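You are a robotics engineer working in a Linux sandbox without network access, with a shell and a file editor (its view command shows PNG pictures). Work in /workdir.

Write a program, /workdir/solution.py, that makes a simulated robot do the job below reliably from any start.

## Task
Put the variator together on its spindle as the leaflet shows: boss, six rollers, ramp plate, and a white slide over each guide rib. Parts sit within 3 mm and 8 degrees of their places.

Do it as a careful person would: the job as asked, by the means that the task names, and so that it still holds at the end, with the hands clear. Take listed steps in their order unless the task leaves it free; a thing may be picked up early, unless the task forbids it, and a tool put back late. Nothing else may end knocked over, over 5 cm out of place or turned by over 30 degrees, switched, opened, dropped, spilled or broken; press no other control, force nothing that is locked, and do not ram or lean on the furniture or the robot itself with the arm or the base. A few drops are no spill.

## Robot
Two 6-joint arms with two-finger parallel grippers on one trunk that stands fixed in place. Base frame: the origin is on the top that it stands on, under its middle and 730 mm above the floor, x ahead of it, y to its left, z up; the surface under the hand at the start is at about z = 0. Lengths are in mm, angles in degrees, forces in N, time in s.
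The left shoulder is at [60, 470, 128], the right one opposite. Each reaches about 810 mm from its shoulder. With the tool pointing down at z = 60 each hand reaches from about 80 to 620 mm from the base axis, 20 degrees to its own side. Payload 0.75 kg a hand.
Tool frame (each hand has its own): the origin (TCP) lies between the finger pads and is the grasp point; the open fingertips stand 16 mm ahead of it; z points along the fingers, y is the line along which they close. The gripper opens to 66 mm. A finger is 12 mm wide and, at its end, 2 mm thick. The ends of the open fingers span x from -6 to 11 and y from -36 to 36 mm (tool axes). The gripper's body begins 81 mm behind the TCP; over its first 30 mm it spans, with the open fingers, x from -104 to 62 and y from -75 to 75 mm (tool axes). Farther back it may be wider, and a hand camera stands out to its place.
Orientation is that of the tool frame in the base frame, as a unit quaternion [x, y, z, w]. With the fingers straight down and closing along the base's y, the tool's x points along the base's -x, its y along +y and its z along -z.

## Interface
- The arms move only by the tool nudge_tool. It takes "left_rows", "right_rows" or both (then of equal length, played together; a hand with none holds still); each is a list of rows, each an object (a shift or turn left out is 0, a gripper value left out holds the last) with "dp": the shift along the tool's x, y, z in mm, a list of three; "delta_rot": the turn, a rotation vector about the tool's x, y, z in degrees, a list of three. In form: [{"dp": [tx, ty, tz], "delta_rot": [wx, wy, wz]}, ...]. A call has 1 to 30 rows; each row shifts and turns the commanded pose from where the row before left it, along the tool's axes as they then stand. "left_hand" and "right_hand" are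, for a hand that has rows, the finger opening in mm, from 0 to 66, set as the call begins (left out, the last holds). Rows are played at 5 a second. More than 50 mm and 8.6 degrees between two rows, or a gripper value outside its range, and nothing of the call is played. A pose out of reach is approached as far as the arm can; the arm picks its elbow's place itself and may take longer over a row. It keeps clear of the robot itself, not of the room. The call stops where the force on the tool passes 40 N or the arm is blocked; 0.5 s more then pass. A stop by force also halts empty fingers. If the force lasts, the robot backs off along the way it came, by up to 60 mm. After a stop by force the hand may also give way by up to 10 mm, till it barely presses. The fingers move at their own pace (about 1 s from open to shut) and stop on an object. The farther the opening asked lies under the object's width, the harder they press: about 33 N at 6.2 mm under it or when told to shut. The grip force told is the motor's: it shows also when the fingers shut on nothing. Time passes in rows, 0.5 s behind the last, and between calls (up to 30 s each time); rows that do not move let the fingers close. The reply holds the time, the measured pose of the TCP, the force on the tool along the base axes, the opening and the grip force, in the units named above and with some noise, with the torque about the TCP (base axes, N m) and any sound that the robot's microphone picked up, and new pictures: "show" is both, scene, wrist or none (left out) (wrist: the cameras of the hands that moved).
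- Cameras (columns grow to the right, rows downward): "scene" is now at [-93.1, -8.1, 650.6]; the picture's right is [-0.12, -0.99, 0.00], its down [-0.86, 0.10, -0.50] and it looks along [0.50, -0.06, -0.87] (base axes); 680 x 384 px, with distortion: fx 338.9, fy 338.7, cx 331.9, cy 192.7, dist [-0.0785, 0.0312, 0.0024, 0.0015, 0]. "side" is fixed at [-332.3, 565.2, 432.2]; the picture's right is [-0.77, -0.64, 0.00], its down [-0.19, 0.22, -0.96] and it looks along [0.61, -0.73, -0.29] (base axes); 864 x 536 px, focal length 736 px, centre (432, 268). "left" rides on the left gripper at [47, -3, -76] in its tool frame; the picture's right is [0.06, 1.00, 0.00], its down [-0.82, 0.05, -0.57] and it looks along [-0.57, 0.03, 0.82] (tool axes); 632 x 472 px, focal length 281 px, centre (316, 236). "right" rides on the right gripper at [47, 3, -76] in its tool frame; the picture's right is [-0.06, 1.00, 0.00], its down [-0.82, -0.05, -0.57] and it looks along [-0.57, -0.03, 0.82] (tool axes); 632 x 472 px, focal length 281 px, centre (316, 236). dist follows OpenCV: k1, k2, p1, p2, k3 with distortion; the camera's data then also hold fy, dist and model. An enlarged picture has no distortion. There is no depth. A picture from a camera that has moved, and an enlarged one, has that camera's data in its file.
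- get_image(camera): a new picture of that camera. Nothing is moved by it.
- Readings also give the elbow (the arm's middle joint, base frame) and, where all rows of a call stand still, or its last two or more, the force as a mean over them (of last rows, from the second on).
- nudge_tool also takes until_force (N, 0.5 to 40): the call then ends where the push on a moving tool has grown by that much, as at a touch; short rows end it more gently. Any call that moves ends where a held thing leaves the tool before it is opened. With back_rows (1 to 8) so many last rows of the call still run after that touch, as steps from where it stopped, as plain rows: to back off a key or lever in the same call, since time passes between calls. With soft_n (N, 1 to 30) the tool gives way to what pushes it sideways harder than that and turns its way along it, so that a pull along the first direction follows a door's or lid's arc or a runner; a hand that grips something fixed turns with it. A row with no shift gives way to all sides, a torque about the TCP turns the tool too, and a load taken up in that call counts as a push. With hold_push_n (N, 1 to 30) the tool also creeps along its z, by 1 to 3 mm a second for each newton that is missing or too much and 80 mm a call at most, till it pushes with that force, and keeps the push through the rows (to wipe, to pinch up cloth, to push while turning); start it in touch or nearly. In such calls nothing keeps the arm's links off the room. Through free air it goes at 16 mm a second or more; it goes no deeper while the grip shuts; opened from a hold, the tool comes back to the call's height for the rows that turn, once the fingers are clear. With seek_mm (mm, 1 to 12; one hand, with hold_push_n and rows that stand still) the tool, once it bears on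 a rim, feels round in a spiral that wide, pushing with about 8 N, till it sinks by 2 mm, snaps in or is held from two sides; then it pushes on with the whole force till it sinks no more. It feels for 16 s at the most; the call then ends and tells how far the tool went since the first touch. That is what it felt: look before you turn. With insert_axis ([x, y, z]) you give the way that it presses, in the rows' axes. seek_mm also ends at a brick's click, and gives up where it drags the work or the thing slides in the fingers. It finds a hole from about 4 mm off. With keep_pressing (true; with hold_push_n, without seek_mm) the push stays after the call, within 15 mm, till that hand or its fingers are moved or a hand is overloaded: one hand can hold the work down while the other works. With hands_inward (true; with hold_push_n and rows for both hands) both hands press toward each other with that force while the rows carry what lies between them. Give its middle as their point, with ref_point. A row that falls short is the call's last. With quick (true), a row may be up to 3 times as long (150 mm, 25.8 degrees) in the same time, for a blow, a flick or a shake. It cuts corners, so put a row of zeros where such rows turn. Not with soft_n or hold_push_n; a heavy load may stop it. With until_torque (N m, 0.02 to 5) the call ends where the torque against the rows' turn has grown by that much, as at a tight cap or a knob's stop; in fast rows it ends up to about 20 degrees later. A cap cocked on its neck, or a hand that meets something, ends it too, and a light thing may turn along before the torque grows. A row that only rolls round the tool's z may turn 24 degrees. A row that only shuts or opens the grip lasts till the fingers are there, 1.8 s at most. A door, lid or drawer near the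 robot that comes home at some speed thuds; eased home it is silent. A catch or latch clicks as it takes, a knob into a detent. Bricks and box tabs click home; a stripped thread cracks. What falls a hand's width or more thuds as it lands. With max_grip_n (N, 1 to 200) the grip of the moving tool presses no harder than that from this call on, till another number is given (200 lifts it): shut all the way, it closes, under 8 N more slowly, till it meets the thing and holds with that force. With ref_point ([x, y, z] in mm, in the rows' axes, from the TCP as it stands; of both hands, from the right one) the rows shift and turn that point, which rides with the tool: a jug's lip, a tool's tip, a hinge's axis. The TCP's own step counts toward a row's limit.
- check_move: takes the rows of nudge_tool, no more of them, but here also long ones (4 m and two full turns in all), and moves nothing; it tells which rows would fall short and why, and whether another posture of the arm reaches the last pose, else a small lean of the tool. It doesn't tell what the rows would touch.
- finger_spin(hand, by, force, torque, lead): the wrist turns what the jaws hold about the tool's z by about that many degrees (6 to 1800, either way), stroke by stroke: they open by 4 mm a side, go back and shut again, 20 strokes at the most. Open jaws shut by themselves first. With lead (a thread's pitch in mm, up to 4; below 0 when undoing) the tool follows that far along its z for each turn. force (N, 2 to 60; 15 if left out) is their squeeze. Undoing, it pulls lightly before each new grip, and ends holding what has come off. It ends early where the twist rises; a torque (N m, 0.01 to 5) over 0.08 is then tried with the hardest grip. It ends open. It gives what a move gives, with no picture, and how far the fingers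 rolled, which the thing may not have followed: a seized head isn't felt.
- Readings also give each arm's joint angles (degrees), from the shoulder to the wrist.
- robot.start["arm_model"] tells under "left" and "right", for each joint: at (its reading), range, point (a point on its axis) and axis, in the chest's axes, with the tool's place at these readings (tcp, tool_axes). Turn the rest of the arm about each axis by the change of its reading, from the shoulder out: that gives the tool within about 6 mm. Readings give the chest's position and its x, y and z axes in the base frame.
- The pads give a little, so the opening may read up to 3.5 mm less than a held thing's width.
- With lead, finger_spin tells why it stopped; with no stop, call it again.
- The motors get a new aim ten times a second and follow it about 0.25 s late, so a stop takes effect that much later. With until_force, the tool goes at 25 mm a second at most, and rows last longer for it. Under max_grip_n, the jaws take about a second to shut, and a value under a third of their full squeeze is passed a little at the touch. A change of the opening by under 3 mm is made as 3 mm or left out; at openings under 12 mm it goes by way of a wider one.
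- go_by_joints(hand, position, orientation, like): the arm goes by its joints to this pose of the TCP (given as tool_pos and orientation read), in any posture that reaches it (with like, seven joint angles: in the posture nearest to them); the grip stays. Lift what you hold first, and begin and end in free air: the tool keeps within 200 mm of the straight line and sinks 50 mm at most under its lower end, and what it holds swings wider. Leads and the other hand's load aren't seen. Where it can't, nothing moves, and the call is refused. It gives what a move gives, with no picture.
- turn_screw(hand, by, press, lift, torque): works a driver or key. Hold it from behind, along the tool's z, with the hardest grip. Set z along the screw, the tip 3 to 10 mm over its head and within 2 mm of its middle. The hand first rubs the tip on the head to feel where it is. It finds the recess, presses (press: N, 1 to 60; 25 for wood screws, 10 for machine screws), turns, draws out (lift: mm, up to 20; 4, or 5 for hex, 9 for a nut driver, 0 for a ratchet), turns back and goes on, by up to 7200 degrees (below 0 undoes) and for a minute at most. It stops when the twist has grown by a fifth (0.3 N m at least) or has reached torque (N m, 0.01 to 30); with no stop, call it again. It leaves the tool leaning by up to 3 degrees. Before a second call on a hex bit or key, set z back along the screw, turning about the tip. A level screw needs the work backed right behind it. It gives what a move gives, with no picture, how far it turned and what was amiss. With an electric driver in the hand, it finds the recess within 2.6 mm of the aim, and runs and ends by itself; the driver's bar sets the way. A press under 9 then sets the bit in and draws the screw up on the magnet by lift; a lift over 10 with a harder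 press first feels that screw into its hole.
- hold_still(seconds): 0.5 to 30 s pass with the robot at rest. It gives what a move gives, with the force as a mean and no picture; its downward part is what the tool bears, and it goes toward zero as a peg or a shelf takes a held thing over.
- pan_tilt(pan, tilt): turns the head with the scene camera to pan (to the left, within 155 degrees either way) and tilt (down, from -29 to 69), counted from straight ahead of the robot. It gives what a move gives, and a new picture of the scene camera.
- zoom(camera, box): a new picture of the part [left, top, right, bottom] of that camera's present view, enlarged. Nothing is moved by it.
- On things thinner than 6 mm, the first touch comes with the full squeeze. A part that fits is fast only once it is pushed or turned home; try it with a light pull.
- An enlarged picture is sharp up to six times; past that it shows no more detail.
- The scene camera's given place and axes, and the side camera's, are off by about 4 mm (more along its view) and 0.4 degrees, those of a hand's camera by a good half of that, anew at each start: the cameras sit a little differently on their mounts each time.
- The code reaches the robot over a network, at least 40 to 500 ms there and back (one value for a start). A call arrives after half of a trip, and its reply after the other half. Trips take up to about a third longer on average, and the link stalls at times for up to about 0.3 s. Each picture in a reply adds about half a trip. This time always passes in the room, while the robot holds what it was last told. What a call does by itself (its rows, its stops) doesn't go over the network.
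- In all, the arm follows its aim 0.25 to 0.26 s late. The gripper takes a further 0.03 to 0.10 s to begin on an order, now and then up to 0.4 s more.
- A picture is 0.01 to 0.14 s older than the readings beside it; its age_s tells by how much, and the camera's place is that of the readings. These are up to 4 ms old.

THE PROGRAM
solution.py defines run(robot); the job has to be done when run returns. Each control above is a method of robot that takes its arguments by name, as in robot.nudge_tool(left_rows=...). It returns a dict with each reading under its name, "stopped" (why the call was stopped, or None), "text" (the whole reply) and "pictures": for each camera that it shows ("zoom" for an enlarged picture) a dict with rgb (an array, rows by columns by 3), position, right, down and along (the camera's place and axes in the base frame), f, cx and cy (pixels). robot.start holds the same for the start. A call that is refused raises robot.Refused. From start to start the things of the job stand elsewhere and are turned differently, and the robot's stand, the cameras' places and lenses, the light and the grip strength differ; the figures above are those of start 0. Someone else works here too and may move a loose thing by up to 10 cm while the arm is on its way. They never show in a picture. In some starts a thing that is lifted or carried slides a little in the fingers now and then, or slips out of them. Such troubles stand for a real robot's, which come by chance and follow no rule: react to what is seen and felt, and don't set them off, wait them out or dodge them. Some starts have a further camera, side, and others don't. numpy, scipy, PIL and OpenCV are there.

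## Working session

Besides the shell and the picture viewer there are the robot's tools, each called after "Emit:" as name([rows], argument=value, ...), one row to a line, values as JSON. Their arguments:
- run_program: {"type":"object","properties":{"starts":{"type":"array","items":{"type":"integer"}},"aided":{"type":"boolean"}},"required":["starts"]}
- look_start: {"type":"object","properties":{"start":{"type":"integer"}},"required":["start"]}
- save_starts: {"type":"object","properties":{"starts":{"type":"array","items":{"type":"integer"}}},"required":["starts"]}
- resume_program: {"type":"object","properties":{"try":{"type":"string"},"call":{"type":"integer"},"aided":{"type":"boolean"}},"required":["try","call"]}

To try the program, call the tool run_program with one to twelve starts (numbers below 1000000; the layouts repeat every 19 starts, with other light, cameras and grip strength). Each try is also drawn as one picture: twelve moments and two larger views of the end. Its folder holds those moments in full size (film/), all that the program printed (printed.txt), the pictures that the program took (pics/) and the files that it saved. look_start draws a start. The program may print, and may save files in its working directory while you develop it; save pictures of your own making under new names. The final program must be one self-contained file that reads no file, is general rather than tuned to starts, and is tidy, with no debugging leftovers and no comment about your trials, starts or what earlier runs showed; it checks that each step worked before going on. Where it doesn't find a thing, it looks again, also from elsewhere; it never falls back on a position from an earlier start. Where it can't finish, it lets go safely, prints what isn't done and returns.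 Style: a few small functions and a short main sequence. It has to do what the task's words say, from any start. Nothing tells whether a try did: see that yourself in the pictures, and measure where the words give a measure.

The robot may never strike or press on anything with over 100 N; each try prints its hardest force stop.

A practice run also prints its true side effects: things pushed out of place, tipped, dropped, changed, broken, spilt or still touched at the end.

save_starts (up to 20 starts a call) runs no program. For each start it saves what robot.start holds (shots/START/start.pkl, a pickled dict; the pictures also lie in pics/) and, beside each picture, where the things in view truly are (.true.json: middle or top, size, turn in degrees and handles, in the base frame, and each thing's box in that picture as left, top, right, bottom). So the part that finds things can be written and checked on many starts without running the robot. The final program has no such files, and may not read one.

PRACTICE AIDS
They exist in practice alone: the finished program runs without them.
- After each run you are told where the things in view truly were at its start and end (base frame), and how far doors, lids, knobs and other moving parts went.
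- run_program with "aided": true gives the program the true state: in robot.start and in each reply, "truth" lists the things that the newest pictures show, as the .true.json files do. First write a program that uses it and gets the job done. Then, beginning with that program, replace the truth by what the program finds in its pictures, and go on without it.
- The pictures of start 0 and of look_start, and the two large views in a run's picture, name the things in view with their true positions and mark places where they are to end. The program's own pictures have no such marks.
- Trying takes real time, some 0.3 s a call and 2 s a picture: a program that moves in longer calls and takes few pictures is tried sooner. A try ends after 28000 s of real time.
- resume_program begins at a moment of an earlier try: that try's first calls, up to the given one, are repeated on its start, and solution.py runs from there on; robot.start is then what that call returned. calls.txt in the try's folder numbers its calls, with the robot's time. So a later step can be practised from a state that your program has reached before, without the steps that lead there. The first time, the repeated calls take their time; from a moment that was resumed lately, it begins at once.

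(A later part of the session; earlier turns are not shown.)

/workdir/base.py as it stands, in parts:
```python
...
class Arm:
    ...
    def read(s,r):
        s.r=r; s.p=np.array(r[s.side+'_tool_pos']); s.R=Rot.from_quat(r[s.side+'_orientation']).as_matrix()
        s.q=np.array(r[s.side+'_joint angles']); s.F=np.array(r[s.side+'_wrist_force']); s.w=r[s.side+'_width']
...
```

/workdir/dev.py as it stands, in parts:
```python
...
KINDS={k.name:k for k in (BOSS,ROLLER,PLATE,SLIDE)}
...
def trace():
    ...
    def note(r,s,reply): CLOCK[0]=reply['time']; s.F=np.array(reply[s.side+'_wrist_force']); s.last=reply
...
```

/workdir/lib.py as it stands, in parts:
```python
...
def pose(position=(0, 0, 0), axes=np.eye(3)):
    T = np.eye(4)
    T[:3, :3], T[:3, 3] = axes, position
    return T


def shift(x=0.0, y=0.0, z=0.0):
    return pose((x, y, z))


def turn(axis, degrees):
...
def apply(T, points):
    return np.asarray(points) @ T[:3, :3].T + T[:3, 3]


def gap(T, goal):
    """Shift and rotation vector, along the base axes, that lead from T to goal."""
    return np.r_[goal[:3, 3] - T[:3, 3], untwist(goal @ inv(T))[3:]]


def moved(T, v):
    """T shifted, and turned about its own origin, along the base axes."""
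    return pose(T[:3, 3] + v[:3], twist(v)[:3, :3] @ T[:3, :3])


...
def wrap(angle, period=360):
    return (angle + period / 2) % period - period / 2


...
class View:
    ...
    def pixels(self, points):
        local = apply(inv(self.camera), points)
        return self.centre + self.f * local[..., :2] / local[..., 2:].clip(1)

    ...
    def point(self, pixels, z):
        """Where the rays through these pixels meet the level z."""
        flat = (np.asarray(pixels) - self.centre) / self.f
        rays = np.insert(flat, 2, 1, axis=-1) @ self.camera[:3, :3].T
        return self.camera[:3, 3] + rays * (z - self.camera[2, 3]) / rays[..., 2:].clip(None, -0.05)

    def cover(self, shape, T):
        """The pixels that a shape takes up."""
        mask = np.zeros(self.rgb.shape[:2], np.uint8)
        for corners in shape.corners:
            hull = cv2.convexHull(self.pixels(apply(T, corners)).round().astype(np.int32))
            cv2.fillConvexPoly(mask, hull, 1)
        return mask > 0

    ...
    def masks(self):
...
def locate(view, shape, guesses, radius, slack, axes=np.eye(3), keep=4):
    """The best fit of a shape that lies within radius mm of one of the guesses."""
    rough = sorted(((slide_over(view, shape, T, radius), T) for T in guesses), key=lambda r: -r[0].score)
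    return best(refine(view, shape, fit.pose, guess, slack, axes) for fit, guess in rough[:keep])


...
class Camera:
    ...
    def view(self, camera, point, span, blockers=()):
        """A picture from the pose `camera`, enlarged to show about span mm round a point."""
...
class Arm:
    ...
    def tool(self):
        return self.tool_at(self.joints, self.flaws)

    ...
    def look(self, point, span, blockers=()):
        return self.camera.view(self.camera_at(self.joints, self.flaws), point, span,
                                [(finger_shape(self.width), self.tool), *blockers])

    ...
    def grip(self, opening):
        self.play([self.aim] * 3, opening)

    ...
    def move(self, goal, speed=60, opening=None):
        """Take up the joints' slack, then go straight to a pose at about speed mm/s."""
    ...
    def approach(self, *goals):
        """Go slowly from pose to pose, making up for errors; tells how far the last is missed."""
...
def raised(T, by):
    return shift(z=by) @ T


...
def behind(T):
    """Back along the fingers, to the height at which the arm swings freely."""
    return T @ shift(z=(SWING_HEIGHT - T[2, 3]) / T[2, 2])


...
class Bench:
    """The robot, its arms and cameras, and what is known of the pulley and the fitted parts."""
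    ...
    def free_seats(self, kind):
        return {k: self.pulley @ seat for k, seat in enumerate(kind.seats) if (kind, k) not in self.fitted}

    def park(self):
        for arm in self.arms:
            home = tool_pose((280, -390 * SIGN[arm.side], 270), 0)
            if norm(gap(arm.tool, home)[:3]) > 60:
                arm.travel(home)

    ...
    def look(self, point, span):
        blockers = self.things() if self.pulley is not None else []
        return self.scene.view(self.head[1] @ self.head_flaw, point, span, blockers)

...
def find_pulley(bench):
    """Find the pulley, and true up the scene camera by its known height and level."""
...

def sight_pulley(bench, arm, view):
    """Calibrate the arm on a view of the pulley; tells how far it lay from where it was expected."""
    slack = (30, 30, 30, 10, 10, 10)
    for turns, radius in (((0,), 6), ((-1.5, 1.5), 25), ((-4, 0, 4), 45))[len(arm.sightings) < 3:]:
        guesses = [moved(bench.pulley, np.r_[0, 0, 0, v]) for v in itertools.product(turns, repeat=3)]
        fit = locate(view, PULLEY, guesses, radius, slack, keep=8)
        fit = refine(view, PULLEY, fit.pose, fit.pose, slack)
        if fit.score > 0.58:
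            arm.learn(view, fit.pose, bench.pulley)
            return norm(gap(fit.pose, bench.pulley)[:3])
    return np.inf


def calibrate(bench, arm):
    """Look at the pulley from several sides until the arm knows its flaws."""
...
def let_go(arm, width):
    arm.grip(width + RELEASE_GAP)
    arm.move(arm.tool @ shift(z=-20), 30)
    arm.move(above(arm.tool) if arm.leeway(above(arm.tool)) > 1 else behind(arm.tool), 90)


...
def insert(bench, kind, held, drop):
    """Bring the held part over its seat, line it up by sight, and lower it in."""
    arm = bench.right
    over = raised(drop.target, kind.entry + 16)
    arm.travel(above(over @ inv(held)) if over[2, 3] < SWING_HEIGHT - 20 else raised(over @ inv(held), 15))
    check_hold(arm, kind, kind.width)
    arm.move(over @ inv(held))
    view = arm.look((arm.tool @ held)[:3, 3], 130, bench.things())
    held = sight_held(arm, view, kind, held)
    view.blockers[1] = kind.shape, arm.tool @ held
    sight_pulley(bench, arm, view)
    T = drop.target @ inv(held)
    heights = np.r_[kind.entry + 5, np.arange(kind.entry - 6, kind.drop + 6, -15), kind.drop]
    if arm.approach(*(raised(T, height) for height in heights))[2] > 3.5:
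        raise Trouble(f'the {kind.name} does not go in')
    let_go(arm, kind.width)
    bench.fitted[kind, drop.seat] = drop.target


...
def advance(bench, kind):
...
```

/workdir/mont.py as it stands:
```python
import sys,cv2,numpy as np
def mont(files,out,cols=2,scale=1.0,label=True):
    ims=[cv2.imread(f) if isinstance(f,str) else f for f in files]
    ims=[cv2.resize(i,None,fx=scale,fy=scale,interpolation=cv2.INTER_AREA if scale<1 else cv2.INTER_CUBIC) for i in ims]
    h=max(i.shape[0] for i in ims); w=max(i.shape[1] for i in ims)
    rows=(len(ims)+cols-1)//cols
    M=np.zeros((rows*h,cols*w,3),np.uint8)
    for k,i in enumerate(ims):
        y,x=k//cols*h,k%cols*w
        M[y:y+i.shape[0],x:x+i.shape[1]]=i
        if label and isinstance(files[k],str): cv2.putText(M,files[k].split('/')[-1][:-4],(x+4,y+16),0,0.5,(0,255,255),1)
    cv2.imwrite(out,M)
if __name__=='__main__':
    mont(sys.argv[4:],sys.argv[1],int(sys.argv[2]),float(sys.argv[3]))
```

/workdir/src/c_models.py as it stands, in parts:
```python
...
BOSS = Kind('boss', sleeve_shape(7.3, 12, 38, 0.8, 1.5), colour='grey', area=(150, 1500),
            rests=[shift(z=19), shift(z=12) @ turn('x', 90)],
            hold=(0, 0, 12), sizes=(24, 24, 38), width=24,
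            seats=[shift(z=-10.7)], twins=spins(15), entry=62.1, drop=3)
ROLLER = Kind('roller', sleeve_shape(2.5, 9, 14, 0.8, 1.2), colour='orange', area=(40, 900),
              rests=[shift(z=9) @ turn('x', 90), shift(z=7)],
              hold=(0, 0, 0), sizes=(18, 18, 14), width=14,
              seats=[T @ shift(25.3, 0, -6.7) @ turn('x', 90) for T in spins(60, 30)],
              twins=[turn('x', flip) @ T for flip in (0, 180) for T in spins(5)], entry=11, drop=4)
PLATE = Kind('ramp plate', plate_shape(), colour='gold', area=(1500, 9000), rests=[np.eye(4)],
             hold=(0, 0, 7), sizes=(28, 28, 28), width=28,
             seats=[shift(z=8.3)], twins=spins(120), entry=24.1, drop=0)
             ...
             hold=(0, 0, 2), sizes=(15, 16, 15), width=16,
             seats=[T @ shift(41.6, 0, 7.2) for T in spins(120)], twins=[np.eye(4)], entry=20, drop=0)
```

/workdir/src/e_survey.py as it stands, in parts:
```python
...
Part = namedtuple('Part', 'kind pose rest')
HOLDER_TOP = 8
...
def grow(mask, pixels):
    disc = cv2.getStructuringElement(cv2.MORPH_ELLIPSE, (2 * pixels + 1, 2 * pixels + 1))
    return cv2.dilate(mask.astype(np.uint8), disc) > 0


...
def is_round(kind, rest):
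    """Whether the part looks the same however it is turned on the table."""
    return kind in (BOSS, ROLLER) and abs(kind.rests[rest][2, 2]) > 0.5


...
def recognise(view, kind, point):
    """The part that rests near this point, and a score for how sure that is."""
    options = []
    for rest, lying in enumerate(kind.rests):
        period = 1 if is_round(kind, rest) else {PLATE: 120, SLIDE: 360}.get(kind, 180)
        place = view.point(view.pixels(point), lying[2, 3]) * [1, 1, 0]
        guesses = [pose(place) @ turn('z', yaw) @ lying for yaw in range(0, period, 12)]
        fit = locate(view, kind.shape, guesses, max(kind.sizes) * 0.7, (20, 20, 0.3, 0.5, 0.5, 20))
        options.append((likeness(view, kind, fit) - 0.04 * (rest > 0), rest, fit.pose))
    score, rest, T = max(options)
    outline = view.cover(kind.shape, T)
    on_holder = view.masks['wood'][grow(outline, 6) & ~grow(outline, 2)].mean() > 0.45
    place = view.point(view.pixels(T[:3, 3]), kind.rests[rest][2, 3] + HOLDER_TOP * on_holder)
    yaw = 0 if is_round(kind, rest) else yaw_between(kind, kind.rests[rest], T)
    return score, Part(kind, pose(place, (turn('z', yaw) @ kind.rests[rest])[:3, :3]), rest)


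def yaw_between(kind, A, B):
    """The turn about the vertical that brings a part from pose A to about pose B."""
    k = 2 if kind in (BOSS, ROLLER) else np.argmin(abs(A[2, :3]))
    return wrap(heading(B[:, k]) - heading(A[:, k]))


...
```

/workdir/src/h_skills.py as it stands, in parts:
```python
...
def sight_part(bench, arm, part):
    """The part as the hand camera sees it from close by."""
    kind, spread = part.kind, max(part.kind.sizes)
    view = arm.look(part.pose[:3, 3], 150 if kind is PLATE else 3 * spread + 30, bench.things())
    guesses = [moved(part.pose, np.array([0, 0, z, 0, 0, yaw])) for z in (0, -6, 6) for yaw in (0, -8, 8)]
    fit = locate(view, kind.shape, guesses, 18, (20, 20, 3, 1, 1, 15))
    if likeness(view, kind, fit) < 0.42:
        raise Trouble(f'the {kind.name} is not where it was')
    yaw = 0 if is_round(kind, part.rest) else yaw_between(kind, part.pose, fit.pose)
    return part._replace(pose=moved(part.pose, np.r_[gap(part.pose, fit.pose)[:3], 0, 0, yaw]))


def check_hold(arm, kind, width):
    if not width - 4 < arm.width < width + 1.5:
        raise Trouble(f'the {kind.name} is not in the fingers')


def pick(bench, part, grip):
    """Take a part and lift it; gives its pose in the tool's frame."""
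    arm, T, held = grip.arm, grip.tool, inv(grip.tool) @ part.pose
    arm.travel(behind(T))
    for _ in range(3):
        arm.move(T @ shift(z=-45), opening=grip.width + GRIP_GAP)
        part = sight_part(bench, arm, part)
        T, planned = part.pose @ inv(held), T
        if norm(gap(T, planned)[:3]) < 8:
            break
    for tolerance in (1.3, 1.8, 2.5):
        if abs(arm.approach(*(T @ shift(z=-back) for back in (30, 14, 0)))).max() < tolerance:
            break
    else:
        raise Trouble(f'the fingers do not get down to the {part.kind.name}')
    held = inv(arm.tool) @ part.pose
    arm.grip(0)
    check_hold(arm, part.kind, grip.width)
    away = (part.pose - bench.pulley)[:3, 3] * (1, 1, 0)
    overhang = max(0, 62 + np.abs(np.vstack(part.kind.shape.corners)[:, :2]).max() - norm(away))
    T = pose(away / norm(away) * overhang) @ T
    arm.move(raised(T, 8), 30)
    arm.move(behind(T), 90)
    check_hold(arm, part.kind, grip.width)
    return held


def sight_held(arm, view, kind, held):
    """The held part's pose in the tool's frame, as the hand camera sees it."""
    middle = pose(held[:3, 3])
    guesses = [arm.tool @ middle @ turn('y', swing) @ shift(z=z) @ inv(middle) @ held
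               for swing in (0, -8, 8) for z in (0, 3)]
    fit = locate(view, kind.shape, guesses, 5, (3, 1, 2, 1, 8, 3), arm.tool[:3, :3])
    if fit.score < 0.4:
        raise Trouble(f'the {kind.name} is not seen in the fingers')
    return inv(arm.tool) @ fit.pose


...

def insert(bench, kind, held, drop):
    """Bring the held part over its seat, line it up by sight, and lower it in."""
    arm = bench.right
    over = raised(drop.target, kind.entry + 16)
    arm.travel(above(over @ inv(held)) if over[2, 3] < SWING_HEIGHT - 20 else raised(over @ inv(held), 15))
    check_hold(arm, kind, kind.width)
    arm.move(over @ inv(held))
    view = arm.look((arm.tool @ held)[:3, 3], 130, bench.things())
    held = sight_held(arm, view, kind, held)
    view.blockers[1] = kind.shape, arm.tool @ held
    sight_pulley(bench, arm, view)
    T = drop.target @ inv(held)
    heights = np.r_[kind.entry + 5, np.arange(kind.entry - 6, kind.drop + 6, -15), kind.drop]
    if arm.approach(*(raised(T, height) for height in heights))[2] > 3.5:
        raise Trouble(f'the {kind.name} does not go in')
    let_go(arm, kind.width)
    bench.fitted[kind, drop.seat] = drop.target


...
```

```bash
cd /workdir && grep -v "move " runs/021_start29/printed.txt | grep . | cut -c1-170 | tail -62; ls runs/021_start29/pics | tail -4; tail -22 runs/021_start29/calls.txt; python3 mont.py v/a.png 3 0.75 runs/021_start29/{031,034,035,036}_*.jpg $(ls runs/021_start29/pics/*.png | tail -1)
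```

```text
  71.3   sight_part # 10 0.62 gap [ 0.07  0.09  1.7  -0.1  -0.16 -0.21]
  75.7    approach [ 0.23  0.21 -0.3 ]
  84.2   sight_held # 11 0.64 gap [ 0.68  0.33 -0.35  0.09  0.15  0.13] [   3.12   -0.32   16.2     0.05 -126.9   127.49]
  84.2   sight_pulley # 12 0.69 gap [ 0.15 -0.06  0.28  0.04 -0.02  0.02] 0.32408455885509607
  86.9    approach [ 0.33 -0.19  0.23]
  93.9   recognise roller 0.56 [316.  33.   9.] rest 0
  93.9 PLAN roller [316.  33.   9.] rest 0 right yaw -160 lean -10 w 14 cost 2.3 -> seat 5 [357. -68.  43.] lean -15 cost 7.7
  99.9   sight_part # 13 0.70 gap [ 0.3   0.47  1.42  0.02  0.01 -1.05]
 104.2    approach [-1.29 -0.07 -0.6 ]
 112.7   sight_held # 14 0.52 gap [-0.32  0.49  0.47  0.14 -7.97 -0.97] [  4.47  -0.16  15.09 -89.92  -2.42  -0.6 ]
 112.7   sight_pulley # 15 0.78 gap [-0.54 -0.07  0.35  0.02  0.13  0.02] 0.647428434339873
 115.8    approach [0.34 0.02 0.39]
 123.7   recognise roller 0.65 [174.  53.   9.] rest 0
 123.7 PLAN roller [174.  53.   9.] rest 0 right yaw -136 lean 0 w 14 cost 1.5 -> seat 1 [319. -46.  43.] lean -15 cost 7.8
 129.9   sight_part # 16 0.68 gap [-0.09 -0.05  0.73  0.19  0.18  0.55]
 134.2    approach [-0.05 -1.04 -0.82]
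 145.3   sight_held # 17 0.59 gap [ 0.45 -0.   -2.76  6.84  4.16 -0.3 ] [  3.1   -0.31  17.78 -89.74   5.99   6.5 ]
 145.3   sight_pulley # 18 0.72 gap [ 0.05 -0.03  0.04 -0.08  0.02  0.02] 0.06958024734875248
 148.7    approach [-0.91  0.5  -0.26]
 155.4   recognise roller 0.67 [ 476. -160.    9.] rest 0
 155.4 PLAN roller [ 476. -160.    9.] rest 0 right yaw 166 lean 0 w 14 cost 1.9 -> seat 4 [344. -90.  43.] lean 15 cost 8.0
 161.2   sight_part # 19 0.65 gap [ 0.42  0.34  0.12 -0.08  0.03  0.39]
 165.4    approach [0.18 0.3  0.44]
 176.4   sight_held # 20 0.59 gap [ 0.2  -1.23 -0.15  0.03 -0.07  0.13] [   2.12   -0.1    16.88   -0.05 -127.08  127.39]
 176.4   sight_pulley # 21 0.67 gap [-0.16  0.02  0.43 -0.04  0.05 -0.06] 0.4585569548739839
 179.1    approach [ 0.72 -0.65 -0.28]
 186.9   recognise roller 0.67 [481. -69.   9.] rest 0
 186.9 PLAN roller [481. -69.   9.] rest 0 right yaw 161 lean -10 w 14 cost 6.2 -> seat 2 [306. -68.  43.] lean 15 cost 8.1
 192.8   sight_part # 22 0.68 gap [ 0.85  0.85  1.24  0.35 -0.12  1.95]
 197.2    approach [ 0.4  -0.32 -1.27]
 205.8   sight_held # 23 0.58 gap [ 0.55 -0.28 -1.03  0.4  -0.01  1.49] [   3.88    0.11   15.52   11.74  122.56 -122.61]
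 205.8   sight_pulley # 24 0.66 gap [-0.13  0.06  0.02  0.02 -0.04 -0.11] 0.14509717462523955
 208.6    approach [1.19 0.39 0.51]
 217.0   recognise roller 0.72 [474.  17.   9.] rest 0
 217.0 PLAN roller [474.  17.   9.] rest 0 left yaw -80 lean 20 w 14 cost 4.6 -> seat None [170.  35.   9.] lean 20 cost 2.6
 220.9   sight_pulley # 25 0.70 gap [ 9.62 13.02 -2.94  4.31  1.92  5.04] 16.454488852932336
 225.4   sight_pulley # 26 0.79 gap [ 1.76 -3.22  1.06  1.43  2.11  1.27] 3.8205843296825086
 229.9   sight_pulley # 27 0.71 gap [-0.35  0.14 -0.43  1.19  1.67  1.25] 0.5744833762971683
 233.6   sight_pulley # 28 0.71 gap [ 0.45  0.13 -0.22  0.03  0.01 -0.1 ] 0.521256231088142
 237.5   sight_pulley # 29 0.74 gap [-0.03 -0.31  0.3  -0.18 -0.02  0.06] 0.43386639586632103
 237.5 CAL left 5 [-7.16  2.71 -0.01  0.07 -0.05  0.84  0.12 -0.    0.1   2.22 -2.58 -4.47  1.01 -0.47  2.32 -0.1  -0.21 -0.13] pulley [331.26 -67.96  49.5 ]
 239.7   recognise roller 0.71 [474.  17.   9.] rest 0
 239.7 PLAN roller [474.  17.   9.] rest 0 left yaw 101 lean -20 w 14 cost 5.0 -> seat None [170.  35.   9.] lean -20 cost 2.6
 245.2   sight_part # 30 0.60 gap [ 1.3  -0.1   0.25  0.   -0.02 -0.67]
 249.6    approach [ 0.89 -1.94  0.68]
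 255.5    approach [-0.11  0.17 -1.97]
 261.4    approach [-0.44  0.19 -2.33]
 276.3    approach [ 0.34 -0.76  3.36]
 283.3   recognise roller 0.61 [170.  34.   9.] rest 0
 283.3 PLAN roller [170.  34.   9.] rest 0 right yaw -148 lean 0 w 14 cost 1.2 -> seat 3 [319. -90.  43.] lean -10 cost 8.8
 288.9   sight_part # 31 0.67 gap [-0.21  0.33  1.2   0.04  0.02 -1.79]
 293.0    approach [-0.46  0.33 -1.16]
 302.5   sight_held # 32 0.60 gap [ 0.82 -0.02 -0.7  -6.82  4.11  0.54] [  3.07  -0.16  15.46 -89.99   6.6    6.16]
 302.5   sight_pulley # 33 0.71 gap [ 0.18  0.07 -0.05 -0.12 -0.08 -0.  ] 0.20262863153927682
 306.8    approach [ 0.46 -0.03 -0.69]
 313.9   recognise ramp plate 0.86 [ 435. -355.    0.] rest 0
 313.9 PLAN ramp plate [ 435. -355.    0.] rest 0 right yaw 30 lean 0 w 28 cost 1.0 -> seat 0 [331. -68.  58.] lean 0 cost 1.1
 318.4   sight_part # 34 0.76 gap [ 0.89  0.19  0.11 -0.12  0.05  0.17]
 322.9    approach [-0.51  0.13 -0.05]
 331.5   sight_held # 35 0.62 gap [ 0.38 -0.03  0.4  -0.21  0.2  -0.3 ] [   2.76   -0.05   22.53 -111.39 -140.98    0.02]
 331.5   sight_pulley # 36 0.63 gap [ 0.44  0.29 -0.39 -0.29  0.75  0.35] 0.6699052583888877
 336.6    approach [ 0.2   0.27 -0.2 ]
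272_zoom.json
272_zoom.png
281_zoom.json
281_zoom.png
223 314.1 s zoom
224 314.9 s check_move
225 316.3 s go_by_joints
226 318.4 s nudge_tool
227 318.5 s zoom
228 320.2 s nudge_tool
229 321.5 s nudge_tool
230 322.9 s nudge_tool
231 324.2 s nudge_tool
232 325.8 s nudge_tool
233 327.9 s nudge_tool
234 330.1 s go_by_joints
235 331.5 s nudge_tool
236 331.6 s zoom
237 333.5 s nudge_tool
238 334.8 s nudge_tool
239 336.6 s nudge_tool
240 338.6 s nudge_tool
241 340.6 s nudge_tool
242 341.9 s nudge_tool
243 343.8 s go_by_joints
244 343.8 s zoom
```

View /workdir/v/a.png

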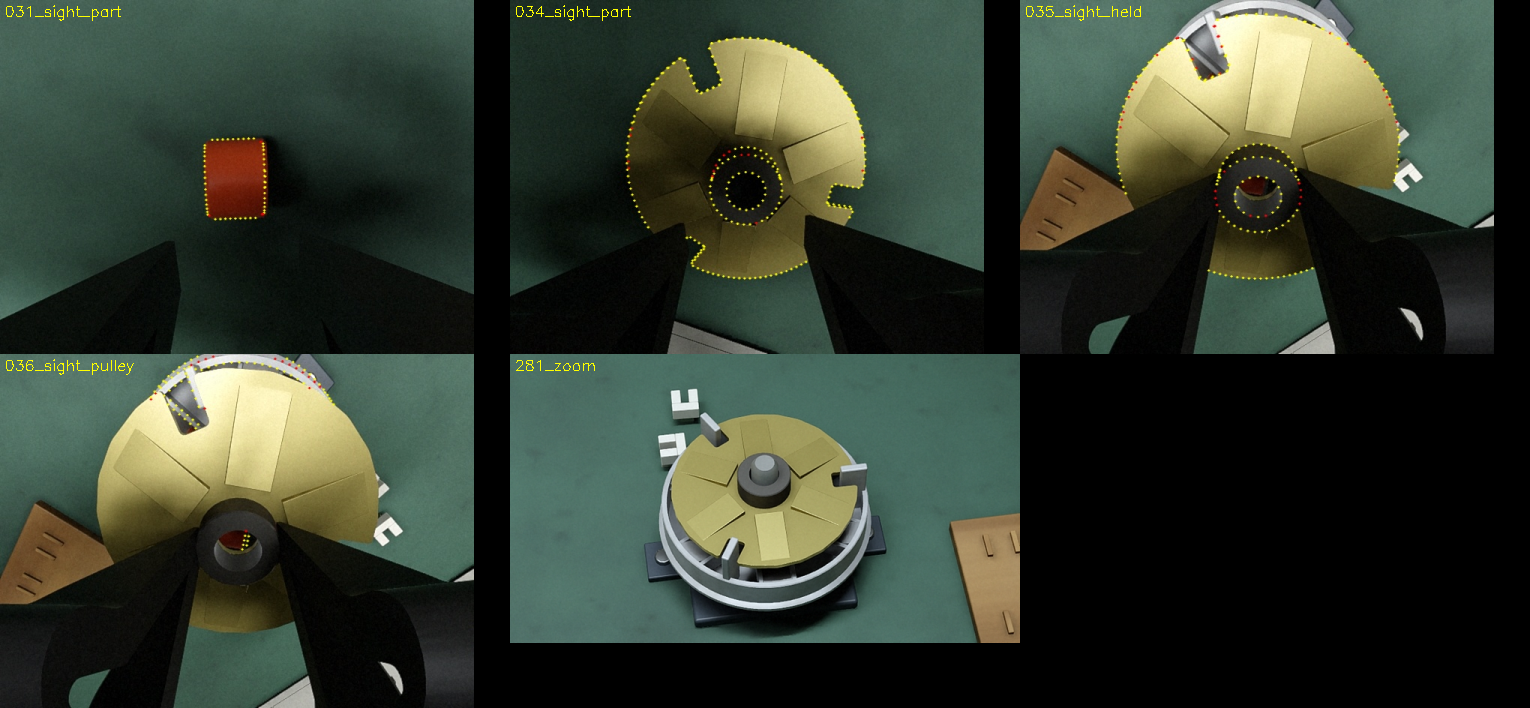

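```bash
cd /workdir && cat >> dev.py <<'E'
import base64, io, zlib
class Proxy:
    def __init__(s,r): s.r=r; s.n=0; s.start=r.start; s.Refused=r.Refused
    def __getattr__(s,k):
        f=getattr(s.r,k)
        def w(**a): s.n+=1; return f(**a)
        return w
def checkpoint(b):
    class P(pickle.Pickler):
        def persistent_id(s,o):
            if o is b.robot: return 'robot'
            if isinstance(o,Kind): return o.name
            if isinstance(o,np.ndarray) and o.ndim==3 and o.size>1e5: return o.shape
            if isinstance(o,type) and o.__name__ in globals() and o is globals()[o.__name__] and o.__module__==Bench.__module__: return '#'+o.__name__
    with open(f'state_{b.robot.n}.pkl','wb') as f: P(f).dump(b)
def restore(robot):
    class U(pickle.Unpickler):
        def persistent_load(s,i): return np.zeros(i,np.uint8) if isinstance(i,tuple) else robot if i=='robot' else globals()[i[1:]] if i[0]=='#' else KINDS[i]
    return U(io.BytesIO(base64.b64decode(STATE))).load()
E
cat > build.sh <<'E'
#!/bin/bash
# build.sh final | build.sh exp.py [state.pkl]
cd /workdir
cat src/*.py dev.py > lib.py
if [ "$1" = final ]; then cat src/*.py > solution.py; else cat lib.py $1 > solution.py; fi
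[ -n "$2" ] && echo "STATE='$(base64 -w0 $2)'" >> solution.py
python3 -c "import solution"
E
python3 - <<'E'
p='src/h_skills.py'; s=open(p).read()
s=s.replace("    sight_pulley(bench, arm, view)\n    T = drop","    if kind is not PLATE:\n        sight_pulley(bench, arm, view)\n    T = drop")
s=s.replace("    let_go(arm, kind.width)\n","    let_go(arm, kind.width + 10 * (kind is PLATE))\n")
open(p,'w').write(s)
p='src/c_models.py'; s=open(p).read()
s=s.replace("shift(41.6, 0, 7.2)","shift(41.6, 0, 11.5)").replace("twins=[np.eye(4)], entry=20","twins=[np.eye(4)], entry=15.5")
open(p,'w').write(s)
E
cat > exp.py <<'E'
def run(robot):
    trace(); robot=Proxy(robot)
    bench=Bench(robot); find_pulley(bench); calibrate(bench,bench.right)
    try:
      for kind in (BOSS,ROLLER,PLATE):
        for k in range(14):
            if bench.free_seats(kind): advance(bench,kind); checkpoint(bench)
    except Trouble as e: print(e); return
    bench.park(); bench.look(bench.pulley[:3,3],150); checkpoint(bench)
E
./build.sh exp.py
```

```text
(no output)
```

Emit:
run_program(starts=[29])

```text
start 29: the program ran to its end; ended at 138 s after 101 calls; force stops 0; side effects: none; picture: runs/022_start29/film.png
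truly, at the start (base frame, mm): variator boss middle [180.0, -128.0, 19.0], turned -97.0 degrees; ramp plate middle [441.0, -357.0, 7.0], turned 107.0 degrees; roller weight middle [322.0, 31.0, 9.0], turned -162.0 degrees; roller weight middle [482.0, -162.0, 9.0], turned -14.0 degrees; roller weight middle [480.0, 15.0, 9.0], turned 100.0 degrees; roller weight middle [240.0, 8.0, 9.0], turned -124.0 degrees; roller weight middle [181.0, 51.0, 9.0], turned 45.0 degrees; roller weight middle [487.0, -71.0, 9.0], turned -17.0 degrees; plate slide middle [205.0, -89.0, 8.0], turned -119.0 degrees; plate slide middle [439.0, -37.0, 8.0], turned -3.0 degrees; plate slide middle [407.0, -26.0, 8.0], turned 90.0 degrees; new float middle [272.0, 135.0, 11.0], turned -90.0 degrees; cracked float middle [427.0, 230.0, 11.0], turned -90.0 degrees; roller holder middle [292.0, -245.0, 5.0], turned -90.0 degrees; leaflet middle [621.0, -190.0, 133.0], turned -90.0 degrees; leaflet middle [621.0, 260.0, 133.0], turned -90.0 degrees
truly, at the end (base frame, mm): variator boss middle [337.0, -70.0, 39.0], turned 121.0 degrees; ramp plate middle [441.0, -357.0, 7.0], turned 107.0 degrees; roller weight middle [363.0, -70.0, 43.0], turned -180.0 degrees; roller weight middle [482.0, -162.0, 9.0], turned -14.0 degrees; roller weight middle [480.0, 15.0, 9.0], turned 100.0 degrees; roller weight middle [349.0, -48.0, 43.0], turned -120.0 degrees; roller weight middle [123.0, 38.0, 9.0], turned -31.0 degrees; roller weight middle [487.0, -71.0, 9.0], turned -17.0 degrees; plate slide middle [205.0, -89.0, 8.0], turned -119.0 degrees; plate slide middle [439.0, -37.0, 8.0], turned -3.0 degrees; plate slide middle [407.0, -26.0, 8.0], turned 90.0 degrees; new float middle [272.0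, 135.0, 11.0], turned -90.0 degrees; float bowl middle [282.0, 430.0, 22.0], turned -90.0 degrees; jet baffle middle [267.0, 360.0, 5.0], turned -90.0 degrees; bowl nut middle [327.0, 365.0, 7.0], turned -90.0 degrees; scrap tray middle [412.0, 370.0, 12.0], turned -90.0 degrees
8 -0.18  0.24] [   1.73   -0.17   17.34   -0.59 -127.27  126.99]
  92.1   sight_pulley # 11 0.68 gap [ 0.13 -0.03  0.59  0.04  0.01 -0.  ] 0.6037459355929017
  93.8     move 25 [342.4 -48.4  76. ] off [ 0.34  0.08  1.73 -0.27] F [2.4 2.8 0.5] w 13.0
  95.4     move 25 [342.2 -48.4  63.1] off [ 1.11  0.95  0.19 -0.09] F [1.6 2.5 2.9] w 13.0
  95.4    approach [ 0.94  0.91 -0.67]
  99.2     move 30 [340.6 -52.1  82.5] off [-0.93 -0.06  0.61  0.26] F [ 1.   1.  -3.3] w 18.0
 100.7     move 90 [339.7 -52.2 138. ] off [-0.14 -1.3   0.44 -0.26] F [-0.2  0.3 -2.6] w 18.0
 102.3   recognise roller 0.56 [316.  33.   9.] rest 0
 102.3 PLAN roller [316.  33.   9.] rest 0 right yaw -161 lean -10 w 14 cost 2.3 -> seat 5 [357. -68.  43.] lean -15 cost 7.7
 108.0     move 60 [302.5  28.6  68.5] off [-1.65 -1.02 -1.74 -0.04] F [0.2 1.5 2.8] w 22.0
 108.0   sight_part # 12 0.68 gap [-0.24  0.39  0.89  0.17  0.06 -0.77]
 109.6     move 25 [304.7  30.   54.6] off [-1.57 -0.3  -1.55  0.08] F [-1.9 -4.   1.3] w 22.0
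 111.2     move 25 [308.1  31.   39.6] off [-1.83 -1.39 -2.75  0.14] F [-0.8 -2.2  2.5] w 22.0
 112.7     move 25 [310.9  32.4  26.8] off [-1.75 -0.19 -1.83 -0.18] F [0.1 1.4 2.3] w 22.0
 112.7    approach [-0.44  0.58 -0.07]
 115.7     move 30 [309.6  31.6  33.1] off [-1.1  -0.12 -0.69 -0.12] F [-0.1  0.5 -3.1] w 13.0
 117.7     move 90 [290.7  25.3 138. ] off [-0.51 -0.92 -0.47  0.2 ] F [ 1.  -0.1 -3.8] w 13.0
 121.0     move 60 [349.  -67.2  84.3] off [ 0.81  0.   -0.42 -0.07] F [1.6 0.9 1.6] w 13.0
 121.0   sight_held # 13 0.57 gap [ 0.32  0.86  0.11 -0.   -0.05 -0.61] [  3.9   -0.17  15.94 -89.95  -8.03  -7.53]
 121.0   sight_pulley # 14 0.76 gap [-0.06  0.36  0.18  0.09  0.2   0.01] 0.4098911208422514
 122.8     move 25 [348.7 -68.2  73.2] off [-0.46 -0.05 -0.05  0.06] F [0.8 1.2 2.1] w 13.0
 124.2     move 25 [348.9 -68.2  61.2] off [ 0.19 -0.06  0.02 -0.09] F [-0.9  0.1  6.9] w 13.0
 124.2    approach [ 0.42 -0.04  0.04]
 127.8     move 30 [343.9 -69.6  80.6] off [-0.47 -0.76  0.95 -0.01] F [ 0.3  0.3 -3.9] w 18.0
 129.3     move 90 [343.4 -70.3 138. ] off [-1.18 -0.31  0.44  0.35] F [ 0.7  0.2 -3.8] w 18.0
 132.1   recognise roller 0.65 [174.  53.   9.] rest 0
 132.1 PLAN roller [174.  53.   9.] rest 0 right yaw -136 lean 0 w 14 cost 1.5 -> seat 1 [319. -46.  43.] lean -15 cost 7.8
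 138.2     move 60 [172.1  50.9  70. ] off [-0.12 -0.74 -1.87 -0.18] F [1.  1.2 2.2] w 22.0
 138.2   !! sight_part the roller is not where it was
the roller is not where it was
```

```bash
cd /workdir && cat > exp.py <<'E'
def run(robot):
    trace(); robot=Proxy(robot)
    bench=Bench(robot); find_pulley(bench); calibrate(bench,bench.right)
    for kind in (BOSS,ROLLER,PLATE):
        for k in range(14):
            try:
                if bench.free_seats(kind): advance(bench,kind); checkpoint(bench)
            except Trouble as e:
                if 'go in' in str(e): return
                for arm in bench.arms:
                    if arm.tool[2,3]<130: arm.move(behind(arm.tool))
    bench.park(); bench.look(bench.pulley[:3,3],150); checkpoint(bench)
    print(('.'*100+'\n')*20)
E
./build.sh exp.py
```

```text
(no output)
```

Emit:
run_program(starts=[29])

```text
start 29: the program ran to its end; ended at 55 s after 43 calls; force stops 0; side effects: vario boss is still touched; picture: runs/023_start29/film.png
truly, at the start (base frame, mm): variator boss middle [180.0, -128.0, 19.0], turned -97.0 degrees; ramp plate middle [441.0, -357.0, 7.0], turned 107.0 degrees; roller weight middle [322.0, 31.0, 9.0], turned -162.0 degrees; roller weight middle [482.0, -162.0, 9.0], turned -14.0 degrees; roller weight middle [480.0, 15.0, 9.0], turned 100.0 degrees; roller weight middle [240.0, 8.0, 9.0], turned -124.0 degrees; roller weight middle [181.0, 51.0, 9.0], turned 45.0 degrees; roller weight middle [487.0, -71.0, 9.0], turned -17.0 degrees; plate slide middle [205.0, -89.0, 8.0], turned -119.0 degrees; plate slide middle [439.0, -37.0, 8.0], turned -3.0 degrees; plate slide middle [407.0, -26.0, 8.0], turned 90.0 degrees; new float middle [272.0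, 135.0, 11.0], turned -90.0 degrees; cracked float middle [427.0, 230.0, 11.0], turned -90.0 degrees; roller holder middle [292.0, -245.0, 5.0], turned -90.0 degrees; leaflet middle [621.0, -190.0, 133.0], turned -90.0 degrees; leaflet middle [621.0, 260.0, 133.0], turned -90.0 degrees
truly, at the end (base frame, mm): variator boss middle [337.0, -70.0, 48.0], turned 117.0 degrees; ramp plate middle [441.0, -357.0, 7.0], turned 107.0 degrees; roller weight middle [322.0, 31.0, 9.0], turned -162.0 degrees; roller weight middle [482.0, -162.0, 9.0], turned -14.0 degrees; roller weight middle [480.0, 15.0, 9.0], turned 100.0 degrees; roller weight middle [240.0, 8.0, 9.0], turned -124.0 degrees; roller weight middle [181.0, 51.0, 9.0], turned 45.0 degrees; roller weight middle [487.0, -71.0, 9.0], turned -17.0 degrees; plate slide middle [205.0, -89.0, 8.0], turned -119.0 degrees; plate slide middle [439.0, -37.0, 8.0], turned -3.0 degrees; plate slide middle [407.0, -26.0, 8.0], turned 90.0 degrees; roller holder middle [292.0, -245.0, 5.0], turned -90.0 degrees; new float middle [272.0, 135.0, 11.0], turned -90.0 degrees; float bowl middle [282.0, 430.0, 22.0], turned -90.0 degrees; jet baffle middle [267.0, 360.0, 5.0], turned -90.0 degrees; bowl nut middle [327.0, 365.0, 7.0], turned -90.0 degrees
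   8.5   sight_pulley # 1 0.63 gap [13.58  0.46 -1.32  2.45  2.51  4.37] 13.886838772603703
  13.4   sight_pulley # 2 0.79 gap [-7.11 -1.2  -1.42  1.34  1.38  1.51] 7.372751623170999
  16.8   sight_pulley # 3 0.79 gap [0.5  0.   0.01 1.52 1.41 1.39] 0.49667850113305506
  22.2   sight_pulley # 4 0.79 gap [-0.25  0.04  0.3   0.16 -0.02 -0.12] 0.38771737250223987
  25.5   sight_pulley # 5 0.75 gap [-0.07  0.3   0.19  0.13 -0.02 -0.01] 0.3657878137087215
  25.5 CAL right 5 [-1.91 -0.06  1.3   0.01  0.17 -0.4  -0.16 -0.26  0.19  2.22 -0.16 -0.63  0.61 -2.83 -4.38 -0.02 -0.05 -0.04] pulley [331.26 -67.96  49.5 ]
  27.7   recognise boss 0.53 [294. -42.  12.] rest 1
  27.7   recognise boss 0.56 [ 174. -126.   19.] rest 0
  27.7 PLAN boss [ 174. -126.   19.] rest 0 right yaw 75 lean 0 w 24 cost 0.7 -> seat 0 [331. -68.  39.] lean 0 cost 6.6
  32.4     move 60 [ 174.6 -122.9   92. ] off [-0.03  1.05 -0.68  0.16] F [0.1 1.  3.1] w 32.0
  32.4   sight_part # 6 0.68 gap [ 0.91  1.13 -3.75 -0.21 -0.54  8.27]
  34.2     move 25 [ 175.5 -121.8   73.2] off [-0.59  0.21 -0.38  0.04] F [-0.7  0.8  2.2] w 32.0
  35.8     move 25 [ 175.8 -121.9   57.4] off [-1.15  0.58  1.36 -0.02] F [0.3 1.  3.1] w 32.0
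  37.3     move 25 [ 176.3 -122.1   42.7] off [ 0.4   1.09  0.37 -0.07] F [1.3 0.7 0.8] w 32.0
  37.3    approach [ 1.13  0.75 -0.22]
  40.3     move 30 [ 175.5 -121.8   51.2] off [0.72 0.46 3.45 0.08] F [-0.3 -0.3 -4.6] w 23.0
  42.1     move 90 [ 175.5 -121.8  138. ] off [ 0.01  0.1   1.77 -0.1 ] F [ 0.3  0.  -3.6] w 23.0
  45.9     move 60 [331.5 -72.4 144.7] off [ 0.07  0.39 -0.58 -0.13] F [ 0.6 -0.5 -4.1] w 23.0
  45.9   sight_held # 7 0.45 gap [-0.9   0.46  2.7   2.31  0.23  0.02] [   5.11    0.12   25.06  108.1  -141.11   -1.96]
  45.9   sight_pulley # 8 0.80 gap [-0.2   0.16  0.12  0.03  0.02  0.03] 0.28142860409316517
  48.3     move 25 [332.3 -71.8 131.2] off [ 1.01 -0.48 -2.34 -0.3 ] F [-4.2 -5.2 -1.7] w 23.0
  49.6     move 25 [331.8 -71.6 121.2] off [1.03 1.49 3.24 0.07] F [1.7 2.8 1.2] w 23.0
  51.4     move 25 [331.6 -72.4 105.2] off [ 0.86  0.43 -1.78 -0.1 ] F [0.9 0.2 0.2] w 22.7
  52.8     move 25 [331.5 -72.3  91.1] off [ 0.99 -0.4  -1.77 -0.06] F [1.5 1.2 2.1] w 22.7
  54.1     move 25 [331.4 -71.9  76.5] off [ 0.7  -0.99 -2.48 -0.15] F [1.8 1.1 2.3] w 22.7
  55.3     move 25 [331.5 -71.3  69. ] off [ 1.12 -1.34  2.04 -0.05] F [-0.6 -0.8  2.4] w 22.7
  55.3    approach [ 0.32 -0.88  3.95]
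```

```bash
cd /workdir && python3 - <<'E'
p='src/e_survey.py'; s=open(p).read()
i=s.index("    outline = view.cover(kind.shape, T)\n    on_holder"); j=s.index("def yaw_between")
s=s[:i]+'''    return score, resting(view, kind, rest, T)


def resting(view, kind, rest, T):
    """The part that the view shows at about T, set level on the mat or on the roller holder."""
    outline = view.cover(kind.shape, T)
    on_holder = view.masks['wood'][grow(outline, 6) & ~grow(outline, 2)].mean() > 0.45
    yaw = 0 if is_round(kind, rest) else yaw_between(kind, kind.rests[rest], T)
    level = turn('z', yaw) @ kind.rests[rest]
    top = np.array([0, 0, level[2, 3]])
    place = view.point(view.pixels(T[:3, 3] + top), 2 * top[2] + HOLDER_TOP * on_holder) - top
    return Part(kind, pose(place, level[:3, :3]), rest)


'''+s[j:]
open(p,'w').write(s)
p='src/h_skills.py'; s=open(p).read()
i=s.index("    yaw = 0 if is_round(kind, part.rest)"); j=s.index("def check_hold")
s=s[:i]+'''    return resting(view, kind, part.rest, fit.pose)


'''+s[j:]
s=s.replace("for z in (0, -6, 6) for yaw","for z in (0, -5, 5) for yaw")
s=s.replace('''        part = sight_part(bench, arm, part)
        T, planned = part.pose @ inv(held), T
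''','''        part, before = sight_part(bench, arm, part), part.pose
        turned = wrap(yaw_between(part.kind, before, part.pose), 180) * (not is_round(part.kind, part.rest))
        T, planned = moved(T, np.r_[(part.pose - before)[:3, 3], 0, 0, turned]), T
''')
s=s.replace("arm, T, held = grip.arm, grip.tool, inv(grip.tool) @ part.pose","arm, T = grip.arm, grip.tool")
s=s.replace("    held = inv(arm.tool) @ part.pose\n","    held = inv(T) @ part.pose\n    held[[0, 2], 3] = apply(inv(arm.tool), part.pose[:3, 3])[[0, 2]]\n")
s=s.replace('''    middle = pose(held[:3, 3])
    guesses = [arm.tool @ middle @ turn('y', swing) @ shift(z=z) @ inv(middle) @ held
               for swing in (0, -8, 8) for z in (0, 3)]
    fit = locate(view, kind.shape, guesses, 5, (3, 1, 2, 1, 8, 3), arm.tool[:3, :3])
''','''    fit = locate(view, kind.shape, [arm.tool @ held], 5, (0.7, 0.4, 1.5, 0.3, 2, 1), arm.tool[:3, :3])
''')
s=s.replace("if fit.score < 0.4:","if fit.score < 0.3:")
s=s.replace('''    if arm.approach(*(raised(T, height) for height in heights))[2] > 3.5:
''','''    arm.approach(*(raised(T, height) for height in heights))
    if not sink(arm, raised(T, kind.drop)):
''')
s=s.replace('''def insert(''','''def sink(arm, T):
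    """Bear down lightly until the tool is about as low as T; tells whether it gets there."""
    for beyond in (1, 3, 5):
        if arm.tool[2, 3] - T[2, 3] > 1.5:
            arm.move(raised(T, -beyond), 25)
    return arm.tool[2, 3] - T[2, 3] < 3.5


def insert(''')
open(p,'w').write(s)
E
./build.sh exp.py
```

```text
(no output)
```

Emit:
run_program(starts=[29])

```text
start 29: the program ran to its end; ended at 93 s after 70 calls; force stops 0; side effects: vario roller3 is still touched; picture: runs/024_start29/film.png
truly, at the start (base frame, mm): variator boss middle [180.0, -128.0, 19.0], turned -97.0 degrees; ramp plate middle [441.0, -357.0, 7.0], turned 107.0 degrees; roller weight middle [322.0, 31.0, 9.0], turned -162.0 degrees; roller weight middle [482.0, -162.0, 9.0], turned -14.0 degrees; roller weight middle [480.0, 15.0, 9.0], turned 100.0 degrees; roller weight middle [240.0, 8.0, 9.0], turned -124.0 degrees; roller weight middle [181.0, 51.0, 9.0], turned 45.0 degrees; roller weight middle [487.0, -71.0, 9.0], turned -17.0 degrees; plate slide middle [205.0, -89.0, 8.0], turned -119.0 degrees; plate slide middle [439.0, -37.0, 8.0], turned -3.0 degrees; plate slide middle [407.0, -26.0, 8.0], turned 90.0 degrees; new float middle [272.0, 135.0, 11.0], turned -90.0 degrees; cracked float middle [427.0, 230.0, 11.0], turned -90.0 degrees; roller holder middle [292.0, -245.0, 5.0], turned -90.0 degrees; leaflet middle [621.0, -190.0, 133.0], turned -90.0 degrees; leaflet middle [621.0, 260.0, 133.0], turned -90.0 degrees
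truly, at the end (base frame, mm): variator boss middle [337.0, -70.0, 39.0], turned 121.0 degrees; ramp plate middle [441.0, -357.0, 7.0], turned 107.0 degrees; roller weight middle [322.0, 31.0, 9.0], turned -162.0 degrees; roller weight middle [482.0, -162.0, 9.0], turned -14.0 degrees; roller weight middle [480.0, 15.0, 9.0], turned 100.0 degrees; roller weight middle [353.0, -47.0, 54.0], turned -120.0 degrees; roller weight middle [181.0, 51.0, 9.0], turned 45.0 degrees; roller weight middle [487.0, -71.0, 9.0], turned -17.0 degrees; plate slide middle [205.0, -89.0, 8.0], turned -119.0 degrees; plate slide middle [439.0, -37.0, 8.0], turned -3.0 degrees; plate slide middle [407.0, -26.0, 8.0], turned 90.0 degrees; new float middle [272.0, 135.0, 11.0], turned -90.0 degrees; roller holder middle [292.0, -245.0, 5.0], turned -90.0 degrees; float bowl middle [282.0, 430.0, 22.0], turned -90.0 degrees; jet baffle middle [267.0, 360.0, 5.0], turned -90.0 degrees; bowl nut middle [327.0, 365.0, 7.0], turned -90.0 degrees
0.12 -0.09 -0.08 -0.01  0.06] 0.28569304402910406
  53.2     move 25 [332.  -71.2 131.8] off [ 0.96 -0.66 -2.83 -0.2 ] F [-0.6  0.8  1.4] w 22.7
  54.8     move 25 [331.5 -70.9 121.8] off [ 0.76 -0.22  0.96 -0.12] F [4.4 8.3 0.1] w 22.7
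  56.7     move 25 [331.4 -70.9 105.8] off [ 0.43 -0.47 -0.93 -0.23] F [1.  0.2 2. ] w 22.7
  58.1     move 25 [331.5 -70.8  91.3] off [ 0.38 -0.49 -0.68  0.19] F [1.7 0.8 1.1] w 22.7
  59.5     move 25 [331.6 -70.8  76.4] off [ 0.36 -0.9  -1.49 -0.3 ] F [0.8 0.9 1.3] w 22.7
  60.6     move 25 [331.6 -70.5  68.8] off [ 0.34 -0.53  0.28 -0.  ] F [1.1 0.9 8.6] w 22.7
  60.6    approach [-0.07  0.14  1.31]
  64.4     move 30 [332.  -70.9  89.1] off [-0.17  0.14  0.59  0.12] F [ 0.5 -0.3 -2.9] w 27.7
  65.8     move 90 [331.9 -70.8 138. ] off [-0.2  -0.04  1.2   0.32] F [-0.1  0.4 -2.7] w 27.7
  68.0   recognise roller 0.63 [234.  10.   9.] rest 0
  68.0 PLAN roller [234.  10.   9.] rest 0 right yaw 56 lean 0 w 14 cost 1.2 -> seat 0 [344. -46.  43.] lean 15 cost 7.7
  73.2     move 60 [236.  13.  70.] off [ 0.29 -0.65 -1.11  0.05] F [-0.1  1.   1.1] w 21.6
  73.2   sight_part # 10 0.61 gap [-0.2  -0.24  1.34 -0.12 -0.19  0.39]
  74.9     move 25 [236.1  13.2  55. ] off [-1.13  0.53 -1.11  0.34] F [0.5 2.  2.7] w 21.6
  76.3     move 25 [236.7  12.9  39.6] off [-0.84  0.37 -1.1   0.06] F [0.2 1.3 1.4] w 21.6
  77.6     move 25 [236.8  12.9  25.8] off [-0.41  0.92 -1.16 -0.06] F [0.6 1.5 2.8] w 21.6
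  77.6    approach [ 0.29  0.6  -0.33]
  80.6     move 30 [236.1  13.2  33. ] off [ 0.04 -1.19 -1.54  0.21] F [ 2.   2.  -2.3] w 13.0
  82.5     move 90 [236.1  13.2 138. ] off [ 0.12 -1.1  -0.9  -0.07] F [-0.4  0.6 -3.3] w 13.0
  86.0     move 60 [343.8 -46.3  86. ] off [ 1.56 -1.32 -0.78  0.03] F [-0.2  0.2  3.4] w 13.0
  86.0   sight_held # 11 0.57 gap [ 0.25 -0.03  0.57 -0.01 -0.02  0.2 ] [   3.67   -0.21   15.16   -0.22 -127.15  127.21]
  86.0   sight_pulley # 12 0.68 gap [ 0.15  0.29  0.39 -0.04 -0.04 -0.04] 0.5099672838603133
  87.7     move 25 [343.5 -46.3  74.4] off [ 1.83 -1.33 -1.79  0.19] F [0.5 1.2 2.4] w 13.0
  88.9     move 25 [342.6 -45.6  63.3] off [ 3.33 -0.8   6.16 -0.56] F [-1.  -2.8 14.8] w 13.0
  88.9    approach [ 2.41 -0.14  7.05]
  90.0     move 25 [343.5 -46.3  61.4] off [ 2.75  0.57  8.2  -0.17] F [-2.  -4.8 15.8] w 13.0
  91.4     move 25 [343.5 -46.3  59.4] off [ 2.87  0.85 10.19 -0.09] F [-1.9 -4.4 13.7] w 13.0
  93.0     move 25 [343.5 -46.3  57.4] off [ 3.29  1.04 12.   -0.09] F [-3.6 -6.1 17.4] w 13.0
```

```bash
cd /workdir && cp exp.py exp_plate.py && ls runs/024_start29/*.pkl && tail -5 runs/024_start29/calls.txt && cat > exp.py <<'E'
def run(robot):
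    bench=restore(robot); arm=bench.right; arm.note(robot.start); T0=arm.tool
    def show(r): arm.note(r); print(r['time'],gap(T0,arm.tool),r['right_wrist_force'],r['stopped'],[ (k,v) for k,v in r.items() if not k.startswith(('left','right_','chest','head','text','pictures','time','stopped'))])
    r=robot.nudge_tool(right_rows=[{'dp':[0,0,0]}]*3,hold_push_n=5,seek_mm=4,insert_axis=(-arm.tool[2,:3]).tolist()); show(r)
    r=robot.nudge_tool(right_rows=[{'dp':[0,0,0]}]*5); show(r)
    r=robot.nudge_tool(right_rows=[{'dp':[0,0,0]}]*3,right_hand=18); show(r)
    for k in range(5): r=robot.nudge_tool(right_rows=[{'dp':[0,0,-2.5]}]*2); show(r)
E
./build.sh exp.py $(ls runs/024_start29/*.pkl | head -1)
```

```text
runs/024_start29/state_49.pkl
66 87.7 s nudge_tool
67 88.9 s nudge_tool
68 90.0 s nudge_tool
69 91.4 s nudge_tool
70 93.0 s nudge_tool
```

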